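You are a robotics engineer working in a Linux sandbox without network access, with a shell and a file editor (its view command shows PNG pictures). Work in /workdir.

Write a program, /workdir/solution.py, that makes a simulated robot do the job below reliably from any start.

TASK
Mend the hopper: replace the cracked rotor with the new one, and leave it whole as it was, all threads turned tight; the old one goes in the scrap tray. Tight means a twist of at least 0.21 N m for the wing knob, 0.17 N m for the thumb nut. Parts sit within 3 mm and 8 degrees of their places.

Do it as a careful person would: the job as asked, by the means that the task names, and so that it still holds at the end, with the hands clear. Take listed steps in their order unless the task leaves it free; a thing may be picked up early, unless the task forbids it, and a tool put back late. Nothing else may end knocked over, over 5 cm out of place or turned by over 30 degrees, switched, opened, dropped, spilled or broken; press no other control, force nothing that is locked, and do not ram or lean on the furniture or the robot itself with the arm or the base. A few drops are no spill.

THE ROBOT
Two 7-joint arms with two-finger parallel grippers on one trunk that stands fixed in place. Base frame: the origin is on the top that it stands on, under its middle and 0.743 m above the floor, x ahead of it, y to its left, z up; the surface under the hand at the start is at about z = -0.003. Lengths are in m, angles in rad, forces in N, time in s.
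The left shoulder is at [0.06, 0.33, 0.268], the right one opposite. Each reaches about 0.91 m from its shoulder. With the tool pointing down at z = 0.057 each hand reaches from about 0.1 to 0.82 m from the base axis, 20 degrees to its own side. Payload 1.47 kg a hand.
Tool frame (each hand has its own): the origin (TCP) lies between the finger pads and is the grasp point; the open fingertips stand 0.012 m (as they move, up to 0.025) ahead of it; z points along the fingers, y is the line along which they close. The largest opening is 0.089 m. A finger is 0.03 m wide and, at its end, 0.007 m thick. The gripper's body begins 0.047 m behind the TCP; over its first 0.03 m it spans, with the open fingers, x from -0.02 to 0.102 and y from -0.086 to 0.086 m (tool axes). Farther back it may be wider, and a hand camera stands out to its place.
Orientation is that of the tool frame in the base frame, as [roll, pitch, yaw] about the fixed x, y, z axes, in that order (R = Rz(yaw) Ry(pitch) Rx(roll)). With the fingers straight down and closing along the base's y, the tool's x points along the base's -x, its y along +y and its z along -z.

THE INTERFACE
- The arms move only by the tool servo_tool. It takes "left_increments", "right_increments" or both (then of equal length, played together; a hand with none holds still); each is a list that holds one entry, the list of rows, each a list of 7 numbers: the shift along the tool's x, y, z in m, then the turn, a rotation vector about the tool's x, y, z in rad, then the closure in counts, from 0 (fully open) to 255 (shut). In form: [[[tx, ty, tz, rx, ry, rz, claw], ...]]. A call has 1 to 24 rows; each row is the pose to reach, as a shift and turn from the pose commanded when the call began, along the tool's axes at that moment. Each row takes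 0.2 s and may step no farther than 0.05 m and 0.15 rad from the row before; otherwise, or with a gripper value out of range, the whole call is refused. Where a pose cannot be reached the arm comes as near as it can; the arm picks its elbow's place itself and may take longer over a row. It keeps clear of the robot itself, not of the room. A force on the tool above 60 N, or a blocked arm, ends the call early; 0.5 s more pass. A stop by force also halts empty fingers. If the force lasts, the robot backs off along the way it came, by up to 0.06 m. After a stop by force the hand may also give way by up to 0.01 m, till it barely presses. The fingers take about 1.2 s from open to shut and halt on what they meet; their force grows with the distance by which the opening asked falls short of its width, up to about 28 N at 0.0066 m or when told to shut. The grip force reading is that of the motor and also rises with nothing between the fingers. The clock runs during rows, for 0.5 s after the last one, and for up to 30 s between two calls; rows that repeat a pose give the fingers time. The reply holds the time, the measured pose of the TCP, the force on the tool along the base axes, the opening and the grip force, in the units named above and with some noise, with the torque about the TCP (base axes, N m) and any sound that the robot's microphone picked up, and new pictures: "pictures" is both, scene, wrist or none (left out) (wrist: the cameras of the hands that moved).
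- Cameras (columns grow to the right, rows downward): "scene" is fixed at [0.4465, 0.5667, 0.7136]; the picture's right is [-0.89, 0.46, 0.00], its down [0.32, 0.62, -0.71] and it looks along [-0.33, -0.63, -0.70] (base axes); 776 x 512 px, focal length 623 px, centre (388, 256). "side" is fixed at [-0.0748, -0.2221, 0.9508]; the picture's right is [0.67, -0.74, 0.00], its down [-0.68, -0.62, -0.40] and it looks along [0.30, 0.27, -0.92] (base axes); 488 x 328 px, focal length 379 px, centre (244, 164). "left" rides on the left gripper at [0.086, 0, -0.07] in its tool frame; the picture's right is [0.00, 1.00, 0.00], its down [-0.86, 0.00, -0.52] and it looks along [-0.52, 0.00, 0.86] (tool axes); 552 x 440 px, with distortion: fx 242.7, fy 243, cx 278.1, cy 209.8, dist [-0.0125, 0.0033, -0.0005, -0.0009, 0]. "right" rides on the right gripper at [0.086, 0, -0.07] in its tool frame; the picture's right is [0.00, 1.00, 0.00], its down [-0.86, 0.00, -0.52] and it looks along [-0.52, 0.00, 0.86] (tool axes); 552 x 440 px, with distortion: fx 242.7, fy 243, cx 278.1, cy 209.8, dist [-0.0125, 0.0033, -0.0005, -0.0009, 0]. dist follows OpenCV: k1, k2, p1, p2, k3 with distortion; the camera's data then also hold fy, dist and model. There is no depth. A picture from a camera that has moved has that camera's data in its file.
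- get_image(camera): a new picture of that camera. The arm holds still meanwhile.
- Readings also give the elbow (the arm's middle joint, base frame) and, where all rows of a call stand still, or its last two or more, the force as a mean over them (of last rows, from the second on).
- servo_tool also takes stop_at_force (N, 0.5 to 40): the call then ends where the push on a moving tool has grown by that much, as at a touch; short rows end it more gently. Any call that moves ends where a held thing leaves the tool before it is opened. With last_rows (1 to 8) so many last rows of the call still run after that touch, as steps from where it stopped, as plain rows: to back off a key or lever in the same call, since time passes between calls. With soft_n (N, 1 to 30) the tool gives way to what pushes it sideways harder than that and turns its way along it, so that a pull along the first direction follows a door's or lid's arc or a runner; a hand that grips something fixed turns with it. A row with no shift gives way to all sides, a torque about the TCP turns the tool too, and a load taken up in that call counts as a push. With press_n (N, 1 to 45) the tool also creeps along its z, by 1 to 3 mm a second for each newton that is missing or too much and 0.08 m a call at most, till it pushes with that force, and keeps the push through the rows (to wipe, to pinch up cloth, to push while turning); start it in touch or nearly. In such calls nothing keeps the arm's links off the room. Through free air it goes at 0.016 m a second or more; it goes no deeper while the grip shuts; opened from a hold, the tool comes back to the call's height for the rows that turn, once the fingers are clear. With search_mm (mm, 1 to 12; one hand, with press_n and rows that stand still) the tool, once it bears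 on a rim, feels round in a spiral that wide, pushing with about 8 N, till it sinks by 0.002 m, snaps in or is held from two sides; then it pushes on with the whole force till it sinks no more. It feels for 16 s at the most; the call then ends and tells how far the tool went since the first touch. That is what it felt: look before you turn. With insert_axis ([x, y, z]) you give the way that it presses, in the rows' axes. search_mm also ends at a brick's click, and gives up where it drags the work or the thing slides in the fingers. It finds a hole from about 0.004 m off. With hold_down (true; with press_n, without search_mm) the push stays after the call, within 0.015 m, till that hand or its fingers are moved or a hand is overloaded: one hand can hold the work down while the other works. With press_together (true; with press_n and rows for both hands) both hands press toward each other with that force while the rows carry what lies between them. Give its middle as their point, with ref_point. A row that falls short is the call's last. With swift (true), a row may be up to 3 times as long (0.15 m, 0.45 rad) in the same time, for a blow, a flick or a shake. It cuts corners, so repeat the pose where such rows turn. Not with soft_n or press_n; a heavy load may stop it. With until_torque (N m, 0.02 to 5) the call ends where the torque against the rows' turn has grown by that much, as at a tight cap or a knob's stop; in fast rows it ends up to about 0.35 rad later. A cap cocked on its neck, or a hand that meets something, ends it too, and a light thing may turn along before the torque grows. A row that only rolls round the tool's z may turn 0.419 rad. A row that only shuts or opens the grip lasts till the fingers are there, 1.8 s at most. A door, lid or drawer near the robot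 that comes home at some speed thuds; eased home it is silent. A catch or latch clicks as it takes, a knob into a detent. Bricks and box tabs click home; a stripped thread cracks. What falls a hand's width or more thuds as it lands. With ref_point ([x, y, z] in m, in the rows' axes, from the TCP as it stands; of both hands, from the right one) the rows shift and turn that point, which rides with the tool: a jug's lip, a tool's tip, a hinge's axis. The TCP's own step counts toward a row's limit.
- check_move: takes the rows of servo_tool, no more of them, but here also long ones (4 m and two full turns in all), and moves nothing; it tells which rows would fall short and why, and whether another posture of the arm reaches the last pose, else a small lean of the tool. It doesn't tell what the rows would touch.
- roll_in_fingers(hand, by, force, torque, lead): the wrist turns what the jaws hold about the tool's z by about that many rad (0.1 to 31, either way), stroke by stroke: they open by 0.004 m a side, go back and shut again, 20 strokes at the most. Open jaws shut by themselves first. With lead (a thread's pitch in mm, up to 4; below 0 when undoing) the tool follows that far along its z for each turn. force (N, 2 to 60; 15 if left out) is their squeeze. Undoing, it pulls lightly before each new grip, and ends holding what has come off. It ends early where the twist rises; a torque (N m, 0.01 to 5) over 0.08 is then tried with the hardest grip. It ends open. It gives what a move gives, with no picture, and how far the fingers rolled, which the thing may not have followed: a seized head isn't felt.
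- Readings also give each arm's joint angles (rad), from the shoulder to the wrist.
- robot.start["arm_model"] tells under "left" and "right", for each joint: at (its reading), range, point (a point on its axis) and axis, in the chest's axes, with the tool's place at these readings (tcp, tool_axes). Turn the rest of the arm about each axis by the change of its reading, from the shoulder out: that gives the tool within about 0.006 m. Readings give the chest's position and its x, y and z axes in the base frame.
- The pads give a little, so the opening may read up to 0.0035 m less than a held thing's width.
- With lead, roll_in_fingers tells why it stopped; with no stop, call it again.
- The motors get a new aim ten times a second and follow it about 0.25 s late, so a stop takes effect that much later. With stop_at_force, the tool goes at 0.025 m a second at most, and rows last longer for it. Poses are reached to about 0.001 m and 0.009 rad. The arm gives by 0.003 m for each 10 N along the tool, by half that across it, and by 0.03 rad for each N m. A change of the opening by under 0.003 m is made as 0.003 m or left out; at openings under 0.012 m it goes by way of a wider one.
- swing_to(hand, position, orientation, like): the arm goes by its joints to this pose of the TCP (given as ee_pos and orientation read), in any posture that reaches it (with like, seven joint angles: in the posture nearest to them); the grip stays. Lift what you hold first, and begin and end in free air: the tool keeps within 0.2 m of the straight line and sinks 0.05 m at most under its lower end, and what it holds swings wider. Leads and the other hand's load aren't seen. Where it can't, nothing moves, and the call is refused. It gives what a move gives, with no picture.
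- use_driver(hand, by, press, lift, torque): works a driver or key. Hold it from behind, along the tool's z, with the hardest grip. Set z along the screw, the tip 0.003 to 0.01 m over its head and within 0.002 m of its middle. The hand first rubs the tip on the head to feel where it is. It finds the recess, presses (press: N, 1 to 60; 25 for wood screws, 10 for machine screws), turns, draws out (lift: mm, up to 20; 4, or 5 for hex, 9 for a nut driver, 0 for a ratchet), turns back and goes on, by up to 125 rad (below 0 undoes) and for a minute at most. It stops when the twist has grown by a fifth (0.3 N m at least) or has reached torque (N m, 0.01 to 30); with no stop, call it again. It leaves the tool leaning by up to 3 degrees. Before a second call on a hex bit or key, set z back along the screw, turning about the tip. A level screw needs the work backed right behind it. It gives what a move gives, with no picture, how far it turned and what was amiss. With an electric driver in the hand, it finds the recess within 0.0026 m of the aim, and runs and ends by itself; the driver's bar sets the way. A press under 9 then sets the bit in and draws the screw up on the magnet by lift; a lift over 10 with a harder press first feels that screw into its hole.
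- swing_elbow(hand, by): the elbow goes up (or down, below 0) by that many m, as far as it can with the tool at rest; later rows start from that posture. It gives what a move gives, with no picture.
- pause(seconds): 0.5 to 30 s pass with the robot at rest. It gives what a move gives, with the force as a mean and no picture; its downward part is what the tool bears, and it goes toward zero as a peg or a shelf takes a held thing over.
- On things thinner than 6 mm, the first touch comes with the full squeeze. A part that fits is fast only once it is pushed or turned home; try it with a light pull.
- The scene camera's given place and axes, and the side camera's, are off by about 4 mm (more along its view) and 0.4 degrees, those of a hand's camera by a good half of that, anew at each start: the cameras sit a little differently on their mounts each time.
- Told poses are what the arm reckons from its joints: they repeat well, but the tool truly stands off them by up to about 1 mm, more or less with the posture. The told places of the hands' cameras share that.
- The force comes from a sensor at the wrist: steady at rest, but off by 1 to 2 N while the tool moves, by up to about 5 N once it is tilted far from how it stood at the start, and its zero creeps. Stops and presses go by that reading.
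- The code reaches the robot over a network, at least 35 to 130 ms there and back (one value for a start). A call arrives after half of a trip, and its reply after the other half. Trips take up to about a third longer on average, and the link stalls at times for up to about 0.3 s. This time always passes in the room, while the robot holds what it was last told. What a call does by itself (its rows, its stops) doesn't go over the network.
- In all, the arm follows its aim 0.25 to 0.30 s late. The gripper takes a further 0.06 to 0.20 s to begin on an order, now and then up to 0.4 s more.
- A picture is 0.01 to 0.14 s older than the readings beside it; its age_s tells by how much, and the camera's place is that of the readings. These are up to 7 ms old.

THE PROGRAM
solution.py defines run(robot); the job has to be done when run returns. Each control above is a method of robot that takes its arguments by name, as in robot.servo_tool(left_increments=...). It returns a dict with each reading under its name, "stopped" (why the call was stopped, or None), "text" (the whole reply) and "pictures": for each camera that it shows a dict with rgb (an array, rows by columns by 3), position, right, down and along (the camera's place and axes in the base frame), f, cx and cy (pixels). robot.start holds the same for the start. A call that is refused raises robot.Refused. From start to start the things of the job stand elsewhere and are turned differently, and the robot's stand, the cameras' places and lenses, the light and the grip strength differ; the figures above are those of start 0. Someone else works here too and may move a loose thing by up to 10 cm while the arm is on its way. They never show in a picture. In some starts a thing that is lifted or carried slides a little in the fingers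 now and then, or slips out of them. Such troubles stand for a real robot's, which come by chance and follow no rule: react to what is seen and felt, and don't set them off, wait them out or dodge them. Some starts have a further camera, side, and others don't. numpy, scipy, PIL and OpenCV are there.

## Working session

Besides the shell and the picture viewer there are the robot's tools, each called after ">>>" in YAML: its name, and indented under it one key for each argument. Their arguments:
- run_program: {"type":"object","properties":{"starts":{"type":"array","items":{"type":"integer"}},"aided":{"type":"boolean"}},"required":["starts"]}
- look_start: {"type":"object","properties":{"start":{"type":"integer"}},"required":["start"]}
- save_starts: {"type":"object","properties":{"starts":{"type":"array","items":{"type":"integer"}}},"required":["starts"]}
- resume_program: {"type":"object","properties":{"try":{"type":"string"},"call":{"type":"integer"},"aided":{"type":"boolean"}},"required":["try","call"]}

Start 0 reads:
t: 0.0
left_ee_pos: [0.3722, 0.1212, 0.3455]
left_orientation: [3.141, 0.0, -3.141]
left_ft_force: [0.1, 0.2, -0.2]
left_torque: [-0.02, 0.02, 0.0]
left_finger_gap: 0.0887
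left_gripper_force: 0.0
left_joint angles: [0.761, -0.351, -0.14, 2.053, -0.049, 1.436, -2.506]
left_elbow: [0.027, 0.3712, 0.561]
right_ee_pos: [0.3639, -0.1443, 0.3144]
right_orientation: [3.141, 0.0, 3.141]
right_ft_force: [-0.1, 0.1, -0.2]
right_torque: [-0.02, -0.01, 0.0]
right_finger_gap: 0.0887
right_gripper_force: 0.0
right_joint angles: [1.028, -0.457, -0.386, 2.196, -0.169, 1.377, -2.428]
right_elbow: [0.033, -0.4141, 0.5519]
chest position: [0.0, -0.0002, 0.268]
chest axes: [[1.0, 0.0, 0.0], [0.0, 1.0, 0.0], [0.0, 0.0, 1.0]]
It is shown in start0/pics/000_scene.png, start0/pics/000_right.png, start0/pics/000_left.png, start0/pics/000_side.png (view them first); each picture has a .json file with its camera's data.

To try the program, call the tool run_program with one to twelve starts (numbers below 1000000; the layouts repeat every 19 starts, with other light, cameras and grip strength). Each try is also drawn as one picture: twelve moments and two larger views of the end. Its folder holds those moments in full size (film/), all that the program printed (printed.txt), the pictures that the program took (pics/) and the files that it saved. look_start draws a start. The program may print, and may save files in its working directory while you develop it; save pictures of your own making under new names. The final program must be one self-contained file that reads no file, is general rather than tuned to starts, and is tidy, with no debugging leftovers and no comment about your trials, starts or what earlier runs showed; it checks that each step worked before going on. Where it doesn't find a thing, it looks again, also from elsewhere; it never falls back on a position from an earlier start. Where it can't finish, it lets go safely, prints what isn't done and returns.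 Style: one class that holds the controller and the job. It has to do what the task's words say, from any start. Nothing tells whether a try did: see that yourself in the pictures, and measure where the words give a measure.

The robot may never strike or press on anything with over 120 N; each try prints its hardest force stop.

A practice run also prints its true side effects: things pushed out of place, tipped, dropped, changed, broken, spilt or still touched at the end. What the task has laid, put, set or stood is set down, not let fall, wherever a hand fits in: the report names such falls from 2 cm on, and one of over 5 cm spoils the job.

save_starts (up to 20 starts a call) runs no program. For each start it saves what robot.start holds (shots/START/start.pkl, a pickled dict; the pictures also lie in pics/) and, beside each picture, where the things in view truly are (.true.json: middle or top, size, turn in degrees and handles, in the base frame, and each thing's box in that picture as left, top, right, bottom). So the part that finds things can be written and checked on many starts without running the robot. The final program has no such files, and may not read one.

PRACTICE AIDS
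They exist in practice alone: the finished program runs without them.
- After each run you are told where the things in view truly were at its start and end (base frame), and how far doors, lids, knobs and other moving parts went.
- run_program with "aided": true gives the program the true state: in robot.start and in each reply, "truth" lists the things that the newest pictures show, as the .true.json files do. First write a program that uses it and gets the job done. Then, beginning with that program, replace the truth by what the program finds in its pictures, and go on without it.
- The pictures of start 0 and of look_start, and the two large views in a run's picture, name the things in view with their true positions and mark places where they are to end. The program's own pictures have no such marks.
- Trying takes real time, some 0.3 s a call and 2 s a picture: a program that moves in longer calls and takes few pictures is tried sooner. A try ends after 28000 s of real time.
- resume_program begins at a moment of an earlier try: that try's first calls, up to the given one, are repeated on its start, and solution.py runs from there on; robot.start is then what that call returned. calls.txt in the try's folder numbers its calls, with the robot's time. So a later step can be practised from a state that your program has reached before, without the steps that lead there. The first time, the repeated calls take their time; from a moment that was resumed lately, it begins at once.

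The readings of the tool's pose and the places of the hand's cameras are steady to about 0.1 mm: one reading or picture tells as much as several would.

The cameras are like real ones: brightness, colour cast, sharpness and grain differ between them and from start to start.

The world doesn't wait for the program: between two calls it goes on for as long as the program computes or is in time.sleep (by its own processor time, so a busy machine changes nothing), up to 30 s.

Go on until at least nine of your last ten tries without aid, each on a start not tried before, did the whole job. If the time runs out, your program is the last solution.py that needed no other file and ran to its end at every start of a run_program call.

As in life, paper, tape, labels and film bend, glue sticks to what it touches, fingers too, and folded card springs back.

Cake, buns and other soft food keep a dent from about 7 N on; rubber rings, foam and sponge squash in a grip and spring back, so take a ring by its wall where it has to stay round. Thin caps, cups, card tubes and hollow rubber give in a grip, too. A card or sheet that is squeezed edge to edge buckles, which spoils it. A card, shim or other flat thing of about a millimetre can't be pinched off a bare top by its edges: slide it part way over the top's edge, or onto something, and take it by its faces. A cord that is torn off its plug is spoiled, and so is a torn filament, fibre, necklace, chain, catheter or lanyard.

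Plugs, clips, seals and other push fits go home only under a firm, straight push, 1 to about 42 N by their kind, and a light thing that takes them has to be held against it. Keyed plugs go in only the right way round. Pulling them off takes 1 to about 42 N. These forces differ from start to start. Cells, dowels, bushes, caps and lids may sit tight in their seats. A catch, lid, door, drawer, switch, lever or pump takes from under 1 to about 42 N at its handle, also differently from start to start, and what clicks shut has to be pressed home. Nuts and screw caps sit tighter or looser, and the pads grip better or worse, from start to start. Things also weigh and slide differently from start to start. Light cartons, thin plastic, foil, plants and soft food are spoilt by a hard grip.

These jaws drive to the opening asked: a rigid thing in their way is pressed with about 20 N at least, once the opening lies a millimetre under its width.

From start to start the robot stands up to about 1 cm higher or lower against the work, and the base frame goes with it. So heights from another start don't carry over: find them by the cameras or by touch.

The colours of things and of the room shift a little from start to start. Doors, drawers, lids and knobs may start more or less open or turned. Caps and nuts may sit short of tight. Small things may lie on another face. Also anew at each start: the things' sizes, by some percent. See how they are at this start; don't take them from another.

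```bash
cd /workdir; ls -laR . | head -50; cat start0/pics/*.json; nproc; free -g; python3 -c "import cv2, scipy, numpy; print(cv2.__version__, scipy.__version__, numpy.__version__)"
```

```text
.:
total 16
drwxr-xr-x  4 agent agent 4096 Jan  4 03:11 .
drwxr-xr-x 22 root  root  4096 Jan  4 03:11 ..
drwxr-xr-x  2 agent agent 4096 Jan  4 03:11 pics
drwxr-xr-x  3 agent agent 4096 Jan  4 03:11 start0

./pics:
total 8
drwxr-xr-x 2 agent agent 4096 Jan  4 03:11 .
drwxr-xr-x 4 agent agent 4096 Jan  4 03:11 ..

./start0:
total 12
drwxr-xr-x 3 agent agent 4096 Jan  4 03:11 .
drwxr-xr-x 4 agent agent 4096 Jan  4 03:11 ..
drwxr-xr-x 2 agent agent 4096 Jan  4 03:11 pics

./start0/pics:
total 1416
drwxr-xr-x 2 agent agent   4096 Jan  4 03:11 .
drwxr-xr-x 3 agent agent   4096 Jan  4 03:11 ..
-rw-r--r-- 1 agent agent    273 Jan  1  1970 000_left.json
-rw-r--r-- 1 agent agent 293299 Jan  1  1970 000_left.png
-rw-r--r-- 1 agent agent    272 Jan  1  1970 000_right.json
-rw-r--r-- 1 agent agent 288439 Jan  1  1970 000_right.png
-rw-r--r-- 1 agent agent    195 Jan  1  1970 000_scene.json
-rw-r--r-- 1 agent agent 562558 Jan  1  1970 000_scene.png
-rw-r--r-- 1 agent agent    200 Jan  1  1970 000_side.json
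-rw-r--r-- 1 agent agent 272001 Jan  1  1970 000_side.png
{"position": [0.2859, 0.1217, 0.4156], "right": [-0.0001, 1.0, -0.0002], "down": [0.8555, 0.0002, 0.5178], "along": [0.5178, -0.0, -0.8555], "f": 242.7, "cx": 278.1, "cy": 209.8, "fy": 243.0, "dist": [-0.0125, 0.0033, -0.0005, -0.0009, 0], "model": "radial", "age_s": 0.05}{"position": [0.278, -0.1439, 0.3857], "right": [-0.0003, 1.0, 0.0004], "down": [0.8559, 0.0, 0.5171], "along": [0.5171, 0.0005, -0.8559], "f": 242.7, "cx": 278.1, "cy": 209.8, "fy": 243.0, "dist": [-0.0125, 0.0033, -0.0005, -0.0009, 0], "model": "radial", "age_s": 0.048}{"position": [0.4465, 0.5667, 0.7136], "right": [-0.889, 0.4579, 0.0], "down": [0.3214, 0.624, -0.7122], "along": [-0.3261, -0.6332, -0.7019], "f": 623.1, "cx": 388.0, "cy": 256.0, "age_s": 0.05}{"position": [-0.0748, -0.2221, 0.9508], "right": [0.6738, -0.7389, 0.0], "down": [-0.6763, -0.6167, -0.4028], "along": [0.2976, 0.2714, -0.9153], "f": 379.3, "cx": 244.0, "cy": 164.0, "age_s": 0.021}2
               total        used        free      shared  buff/cache   available
Mem:               3           0           3           0           0           3
Swap:              0           0           0
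4.12.0 1.16.1 2.3.5
```

View /workdir/start0/pics/000_scene.png

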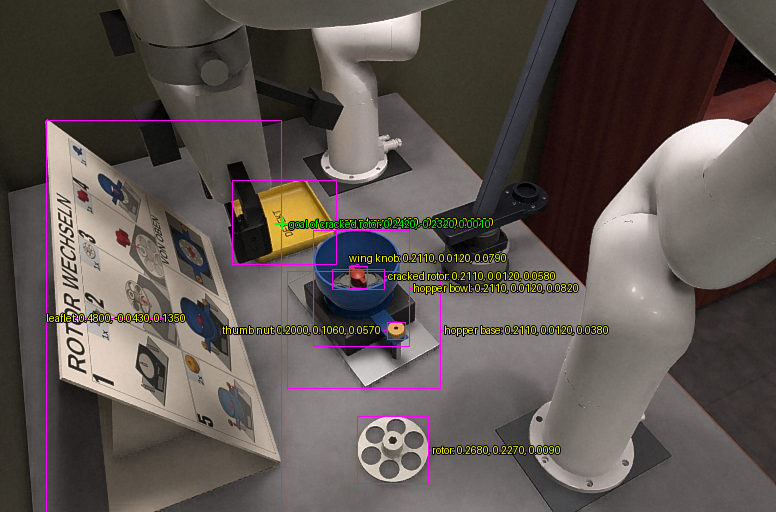

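View /workdir/start0/pics/000_right.png

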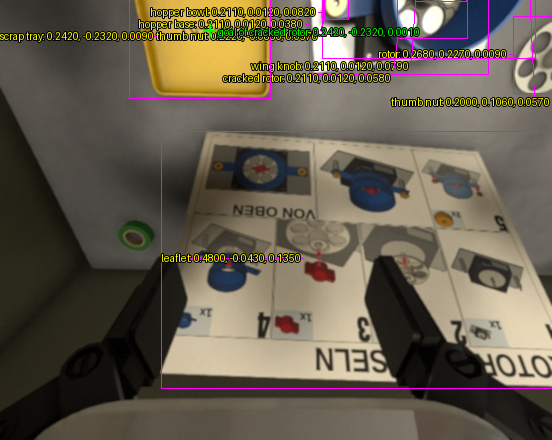

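View /workdir/start0/pics/000_left.png

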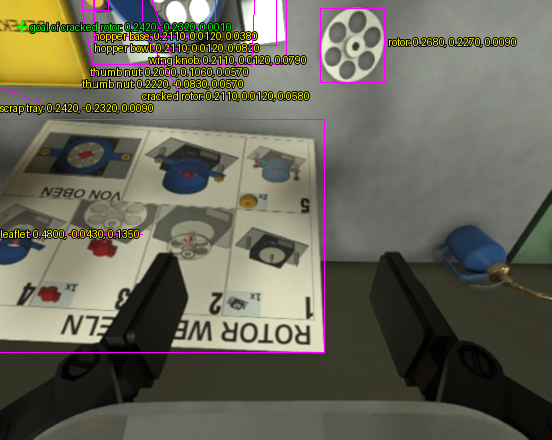

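View /workdir/start0/pics/000_side.png

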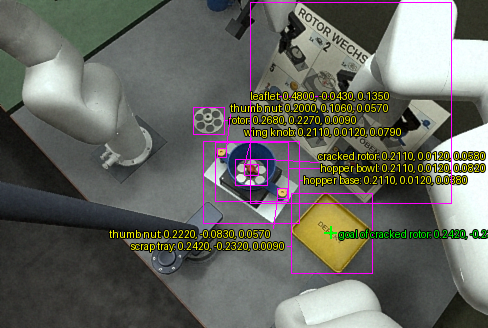

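>>> save_starts:
  starts: [0,1,2,3,4,5,6,7,8,9,10,11,12,13,14,15,16,17,18]

```text
shots/0: start.pkl, pics/000_scene.true.json, pics/000_right.true.json, pics/000_left.true.json, pics/000_side.true.json
shots/1: start.pkl, pics/000_scene.true.json, pics/000_right.true.json, pics/000_left.true.json, pics/000_side.true.json
shots/2: start.pkl, pics/000_scene.true.json, pics/000_right.true.json, pics/000_left.true.json, pics/000_side.true.json
shots/3: start.pkl, pics/000_scene.true.json, pics/000_right.true.json, pics/000_left.true.json, pics/000_side.true.json
shots/4: start.pkl, pics/000_scene.true.json, pics/000_right.true.json, pics/000_left.true.json, pics/000_side.true.json
shots/5: start.pkl, pics/000_scene.true.json, pics/000_right.true.json, pics/000_left.true.json, pics/000_side.true.json
shots/6: start.pkl, pics/000_scene.true.json, pics/000_right.true.json, pics/000_left.true.json, pics/000_side.true.json
shots/7: start.pkl, pics/000_scene.true.json, pics/000_right.true.json, pics/000_left.true.json, pics/000_side.true.json
shots/8: start.pkl, pics/000_scene.true.json, pics/000_right.true.json, pics/000_left.true.json, pics/000_side.true.json
shots/9: start.pkl, pics/000_scene.true.json, pics/000_right.true.json, pics/000_left.true.json, pics/000_side.true.json
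shots/10: start.pkl, pics/000_scene.true.json, pics/000_right.true.json, pics/000_left.true.json, pics/000_side.true.json
shots/11: start.pkl, pics/000_scene.true.json, pics/000_right.true.json, pics/000_left.true.json, pics/000_side.true.json
shots/12: start.pkl, pics/000_scene.true.json, pics/000_right.true.json, pics/000_left.true.json, pics/000_side.true.json
shots/13: start.pkl, pics/000_scene.true.json, pics/000_right.true.json, pics/000_left.true.json
shots/14: start.pkl, pics/000_scene.true.json, pics/000_right.true.json, pics/000_left.true.json, pics/000_side.true.json
shots/15: start.pkl, pics/000_scene.true.json, pics/000_right.true.json, pics/000_left.true.json, pics/000_side.true.json
shots/16: start.pkl, pics/000_scene.true.json, pics/000_right.true.json, pics/000_left.true.json, pics/000_side.true.json
shots/17: start.pkl, pics/000_scene.true.json, pics/000_right.true.json, pics/000_left.true.json, pics/000_side.true.json
shots/18: start.pkl, pics/000_scene.true.json, pics/000_right.true.json, pics/000_left.true.json, pics/000_side.true.json
```

```bash
cd /workdir; ls shots/0 shots/0/pics; cat shots/0/pics/000_scene.true.json; echo; cat shots/0/pics/000_side.true.json; python3 -c "
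import pickle
d=pickle.load(open('shots/0/start.pkl','rb'))
for k,v in d.items():
    if k=='pictures':
        for c,p in v.items(): print(c,{a:(b if a!='rgb' else b.shape) for a,b in p.items()})
    else: print(k,v)
"
```

```text
shots/0:
pics
start.pkl

shots/0/pics:
000_left.json
000_left.png
000_left.true.json
000_right.json
000_right.png
000_right.true.json
000_scene.json
000_scene.png
000_scene.true.json
000_side.json
000_side.png
000_side.true.json
{"time_s": 0.0, "things": [{"name": "hopper base", "centre": [0.211, 0.012, 0.038], "size": [0.228, 0.127, 0.081], "yaw": -83.0, "tilt": 0, "foot_top_z": [-0.003, 0.078], "box": [287, 271, 440, 388]}, {"name": "rotor", "centre": [0.268, 0.227, 0.009], "size": [0.088, 0.088, 0.023], "yaw": -66.0, "tilt": 0, "foot_top_z": [-0.003, 0.02], "box": [357, 416, 428, 483]}, {"name": "hopper bowl", "centre": [0.211, 0.012, 0.082], "size": [0.215, 0.119, 0.07], "yaw": -83.0, "tilt": 0, "foot_top_z": [0.047, 0.117], "box": [313, 230, 409, 346]}, {"name": "wing knob", "centre": [0.211, 0.012, 0.079], "size": [0.039, 0.021, 0.02], "yaw": -83.0, "tilt": 0, "foot_top_z": [0.07, 0.089], "box": [349, 266, 367, 288]}, {"name": "thumb nut", "centre": [0.2, 0.106, 0.057], "size": [0.023, 0.023, 0.014], "yaw": -83.0, "tilt": 0, "foot_top_z": [0.05, 0.064], "box": [387, 322, 405, 339]}, {"name": "thumb nut", "centre": [0.222, -0.083, 0.057], "size": [0.023, 0.023, 0.014], "yaw": -83.0, "tilt": 0, "foot_top_z": [0.05, 0.064]}, {"name": "cracked rotor", "centre": [0.211, 0.012, 0.058], "size": [0.088, 0.088, 0.023], "yaw": -83.0, "tilt": 0, "foot_top_z": [0.047, 0.069], "box": [332, 269, 384, 289]}, {"name": "scrap tray", "top": [0.242, -0.232, 0.001], "size": [0.151, 0.137], "yaw": -91.0}, {"name": "leaflet", "centre": [0.48, -0.043, 0.135],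 "size": [0.435, 0.2, 0.275], "yaw": -94.0, "tilt": 0, "foot_top_z": [-0.003, 0.272], "box": [46, 120, 281, 512]}, {"name": "scrap tray", "centre": [0.242, -0.232, 0.009], "size": [0.157, 0.144, 0.023], "yaw": -91.0, "tilt": 0, "foot_top_z": [-0.003, 0.02], "box": [232, 180, 336, 264]}]}
{"time_s": 0.0, "things": [{"name": "hopper base", "centre": [0.211, 0.012, 0.038], "size": [0.228, 0.127, 0.081], "yaw": -83.0, "tilt": 0, "foot_top_z": [-0.003, 0.078], "box": [203, 141, 299, 223]}, {"name": "rotor", "centre": [0.268, 0.227, 0.009], "size": [0.088, 0.088, 0.023], "yaw": -66.0, "tilt": 0, "foot_top_z": [-0.003, 0.02], "box": [193, 107, 224, 134]}, {"name": "hopper bowl", "centre": [0.211, 0.012, 0.082], "size": [0.215, 0.119, 0.07], "yaw": -83.0, "tilt": 0, "foot_top_z": [0.047, 0.117], "box": [215, 142, 288, 201]}, {"name": "wing knob", "centre": [0.211, 0.012, 0.079], "size": [0.039, 0.021, 0.02], "yaw": -83.0, "tilt": 0, "foot_top_z": [0.07, 0.089], "box": [244, 164, 258, 175]}, {"name": "thumb nut", "centre": [0.2, 0.106, 0.057], "size": [0.023, 0.023, 0.014], "yaw": -83.0, "tilt": 0, "foot_top_z": [0.05, 0.064], "box": [217, 148, 226, 157]}, {"name": "thumb nut", "centre": [0.222, -0.083, 0.057], "size": [0.023, 0.023, 0.014], "yaw": -83.0, "tilt": 0, "foot_top_z": [0.05, 0.064], "box": [277, 188, 287, 198]}, {"name": "cracked rotor", "centre": [0.211, 0.012, 0.058], "size": [0.088, 0.088, 0.023], "yaw": -83.0, "tilt": 0, "foot_top_z": [0.047, 0.069], "box": [235, 159, 267, 185]}, {"name": "scrap tray", "top": [0.242, -0.232, 0.001], "size": [0.151, 0.137], "yaw": -91.0}, {"name": "leaflet", "centre": [0.48, -0.043, 0.135], "size": [0.435, 0.2, 0.275], "yaw": -94.0, "tilt": 0, "foot_top_z": [-0.003, 0.272], "box": [250, 2, 451, 203]}, {"name": "scrap tray", "centre":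 [0.242, -0.232, 0.009], "size": [0.157, 0.144, 0.023], "yaw": -91.0, "tilt": 0, "foot_top_z": [-0.003, 0.02], "box": [291, 193, 372, 273]}]}stopped None
text t: 0.0
left_ee_pos: [0.3722, 0.1212, 0.3455]
left_orientation: [3.141, 0.0, -3.141]
left_ft_force: [0.1, 0.2, -0.2]
left_torque: [-0.02, 0.02, 0.0]
left_finger_gap: 0.0887
left_gripper_force: 0.0
left_joint angles: [0.761, -0.351, -0.14, 2.053, -0.049, 1.436, -2.506]
left_elbow: [0.027, 0.3712, 0.561]
right_ee_pos: [0.3639, -0.1443, 0.3144]
right_orientation: [3.141, 0.0, 3.141]
right_ft_force: [-0.1, 0.1, -0.2]
right_torque: [-0.02, -0.01, 0.0]
right_finger_gap: 0.0887
right_gripper_force: 0.0
right_joint angles: [1.028, -0.457, -0.386, 2.196, -0.169, 1.377, -2.428]
right_elbow: [0.033, -0.4141, 0.5519]
chest position: [0.0, -0.0002, 0.268]
chest axes: [[1.0, 0.0, 0.0], [0.0, 1.0, 0.0], [0.0, 0.0, 1.0]]
t 0.0
left_ee_pos [0.3722, 0.1212, 0.3455]
left_orientation [3.141, 0.0, -3.141]
left_ft_force [0.1, 0.2, -0.2]
left_torque [-0.02, 0.02, 0.0]
left_finger_gap 0.0887
left_gripper_force 0.0
left_joint angles [0.761, -0.351, -0.14, 2.053, -0.049, 1.436, -2.506]
left_elbow [0.027, 0.3712, 0.561]
right_ee_pos [0.3639, -0.1443, 0.3144]
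right_orientation [3.141, 0.0, 3.141]
right_ft_force [-0.1, 0.1, -0.2]
right_torque [-0.02, -0.01, 0.0]
right_finger_gap 0.0887
right_gripper_force 0.0
right_joint angles [1.028, -0.457, -0.386, 2.196, -0.169, 1.377, -2.428]
right_elbow [0.033, -0.4141, 0.5519]
chest position [0.0, -0.0002, 0.268]
chest axes [[1.0, 0.0, 0.0], [0.0, 1.0, 0.0], [0.0, 0.0, 1.0]]
scene {'position': array([0.4465, 0.5667, 0.7136]), 'right': array([-0.889 ,  0.4579,  0.    ]), 'down': array([ 0.3214,  0.624 , -0.7122]), 'along': array([-0.3261, -0.6332, -0.7019]), 'f': 623.1, 'cx': 388.0, 'cy': 256.0, 'age_s': 0.05, 'rgb': (512, 776, 3)}
right {'position': array([ 0.278 , -0.1439,  0.3857]), 'right': array([-3.e-04,  1.e+00,  4.e-04]), 'down': array([0.8559, 0.    , 0.5171]), 'along': array([ 5.171e-01,  5.000e-04, -8.559e-01]), 'f': 242.7, 'cx': 278.1, 'cy': 209.8, 'fy': 243.0, 'dist': array([-0.0125,  0.0033, -0.0005, -0.0009,  0.    ]), 'model': 'radial', 'age_s': 0.048, 'rgb': (440, 552, 3)}
left {'position': array([0.2859, 0.1217, 0.4156]), 'right': array([-1.e-04,  1.e+00, -2.e-04]), 'down': array([8.555e-01, 2.000e-04, 5.178e-01]), 'along': array([ 0.5178, -0.    , -0.8555]), 'f': 242.7, 'cx': 278.1, 'cy': 209.8, 'fy': 243.0, 'dist': array([-0.0125,  0.0033, -0.0005, -0.0009,  0.    ]), 'model': 'radial', 'age_s': 0.05, 'rgb': (440, 552, 3)}
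side {'position': array([-0.0748, -0.2221,  0.9508]), 'right': array([ 0.6738, -0.7389,  0.    ]), 'down': array([-0.6763, -0.6167, -0.4028]), 'along': array([ 0.2976,  0.2714, -0.9153]), 'f': 379.3, 'cx': 244.0, 'cy': 164.0, 'age_s': 0.021, 'rgb': (328, 488, 3)}
arm_model {'left': {'at': [0.76027, -0.35099, -0.13928, 2.05198, -0.04835, 1.4371, -2.50612], 'range': [[-3.05433, 3.05433], [-2.02458, 2.05949], [-3.05433, 3.05433], [-0.05236, 3.15905], [-3.05433, 3.05433], [-1.65806, 3.10669], [-3.05433, 3.05433]], 'point': [[0.06, 0.33, 0.0], [0.06, 0.33, 0.0], [-0.013, 0.3994, 0.2752], [0.0274, 0.3711, 0.293], [0.311, 0.1664, 0.3243], [0.311, 0.1664, 0.3243], [0.3722, 0.1213, 0.2274]], 'axis': [[0.0, 0.0, -1.0], [0.6891, 0.7247, 0.0], [0.2492, -0.237, -0.939], [0.5879, 0.8075, -0.0477], [-0.7975, 0.5885, 0.1327], [0.5937, 0.8047, 0.0001], [-0.0005, 0.0003, 1.0]], 'slides': [False, False, False, False, False, False, False], 'tcp': [0.3723, 0.1212, 0.0776], 'tool_axes': [[-1.0, 0.0002, -0.0005], [0.0002, 1.0, -0.0003], [0.0005, -0.0003, -1.0]]}, 'right': {'at': [1.02887, -0.45728, -0.38502, 2.19528, -0.1693, 1.37724, -2.42845], 'range': [[-3.05433, 3.05433], [-2.02458, 2.05949], [-3.05433, 3.05433], [-0.05236, 3.15905], [-3.05433, 3.05433], [-1.65806, 3.10669], [-3.05433, 3.05433]], 'point': [[0.06, -0.33, 0.0], [0.06, -0.33, 0.0], [-0.0067, -0.4408, 0.2629], [0.0327, -0.4136, 0.2844], [0.3066, -0.194, 0.2934], [0.3066, -0.194, 0.2934], [0.364, -0.1443, 0.1964]], 'axis': [[0.0, 0.0, 1.0], [-0.8567, 0.5158, 0.0], [-0.2278, -0.3783, 0.8972], [-0.6201, 0.7668, 0.1658], [0.7422, 0.6419, -0.1926], [-0.6541, 0.7564, 0.0005], [-0.0005, 0.0002, -1.0]], 'slides': [False, False, False, False, False, False, False], 'tcp': [0.3639, -0.1443, 0.0466], 'tool_axes': [[-1.0, 0.0002, 0.0006],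 [0.0002, 1.0, 0.0002], [-0.0005, 0.0002, -1.0]]}}
```

```bash
cd /workdir; python3 -c "
import pickle, numpy as np, cv2
ims=[]
for s in range(19):
    d=pickle.load(open(f'shots/{s}/start.pkl','rb'))
    im=d['pictures']['scene']['rgb'][:,:,::-1].copy()
    print(s, im.shape, d['pictures']['scene']['position'], d['pictures']['scene']['f'], d['left_ee_pos'], d['right_ee_pos'])
    im=cv2.resize(im,(640,422))
    cv2.putText(im,str(s),(10,30),0,1,(0,255,0),2)
    ims.append(im)
ims.append(ims[0]*0);ims.append(ims[0]*0)
cv2.imwrite('pics/m1.png',np.vstack([np.hstack(ims[i*3:i*3+3]) for i in range(3)]))
cv2.imwrite('pics/m2.png',np.vstack([np.hstack(ims[i*3:i*3+3]) for i in range(3,7)]))
"
```

```text
0 (512, 776, 3) [0.4465 0.5667 0.7136] 623.1 [0.3722, 0.1212, 0.3455] [0.3639, -0.1443, 0.3144]
1 (512, 776, 3) [-0.202  -0.3029  0.849 ] 703.4 [0.4034, 0.2268, 0.2948] [0.4946, -0.1026, 0.263]
2 (512, 776, 3) [-0.218  -0.2713  0.8089] 693.5 [0.3994, 0.3625, 0.3062] [0.4625, -0.0017, 0.2778]
3 (512, 776, 3) [-0.0483  0.7576  0.7231] 559.8 [0.3898, 0.5087, 0.3226] [0.5412, -0.0081, 0.2846]
4 (512, 776, 3) [-0.0696  0.4114  0.8818] 654.4 [0.4458, 0.294, 0.26] [0.3779, -0.1027, 0.2963]
5 (512, 776, 3) [0.2727 0.9232 1.1155] 703.4 [0.433, 0.4291, 0.3393] [0.387, -0.0592, 0.32]
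6 (512, 776, 3) [-0.2295 -0.2635  0.9165] 703.4 [0.4447, 0.128, 0.2715] [0.3569, -0.1608, 0.3175]
7 (512, 776, 3) [-0.0785  0.4967  0.8446] 703.4 [0.3642, 0.2859, 0.3591] [0.5533, -0.0199, 0.277]
8 (512, 776, 3) [0.2632 0.4997 0.8269] 703.4 [0.3864, 0.0611, 0.3365] [0.3691, -0.2796, 0.3451]
9 (512, 776, 3) [-0.2321 -0.1691  0.9625] 703.4 [0.221, 0.6968, 0.3298] [0.4629, -0.0043, 0.2613]
10 (512, 776, 3) [-0.0901 -0.3588  0.8472] 703.4 [0.4244, 0.185, 0.2593] [0.4357, -0.1551, 0.2889]
11 (512, 776, 3) [-0.0981  0.0112  0.7863] 295.5 [0.375, 0.2717, 0.3641] [0.4613, -0.0376, 0.3538]
12 (512, 776, 3) [0.2843 0.609  0.8542] 527.6 [0.4853, 0.3712, 0.2927] [0.4534, -0.0901, 0.2803]
13 (512, 776, 3) [0.0711 0.1548 1.0117] 703.4 [0.3293, 0.4232, 0.3534] [0.5027, 0.0264, 0.3042]
14 (512, 776, 3) [-0.1578 -0.2379  0.8667] 643.4 [0.4053, 0.4248, 0.2912] [0.4628, -0.0121, 0.2747]
15 (512, 776, 3) [-0.1193 -0.3     0.8505] 532.2 [0.3235, 0.2207, 0.3654] [0.4481, -0.1142, 0.2805]
16 (512, 776, 3) [0.3535 0.5938 0.8027] 703.4 [0.4475, 0.1178, 0.2716] [0.4156, -0.3354, 0.3085]
17 (512, 776, 3) [-0.1028 -0.492   0.8034] 703.4 [0.3902, 0.033, 0.3243] [0.3446, -0.3092, 0.361]
18 (512, 776, 3) [-0.0689 -0.1568  0.9955] 634.2 [0.4277, 0.3872, 0.2585] [0.3841, -0.0756, 0.2986]
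```

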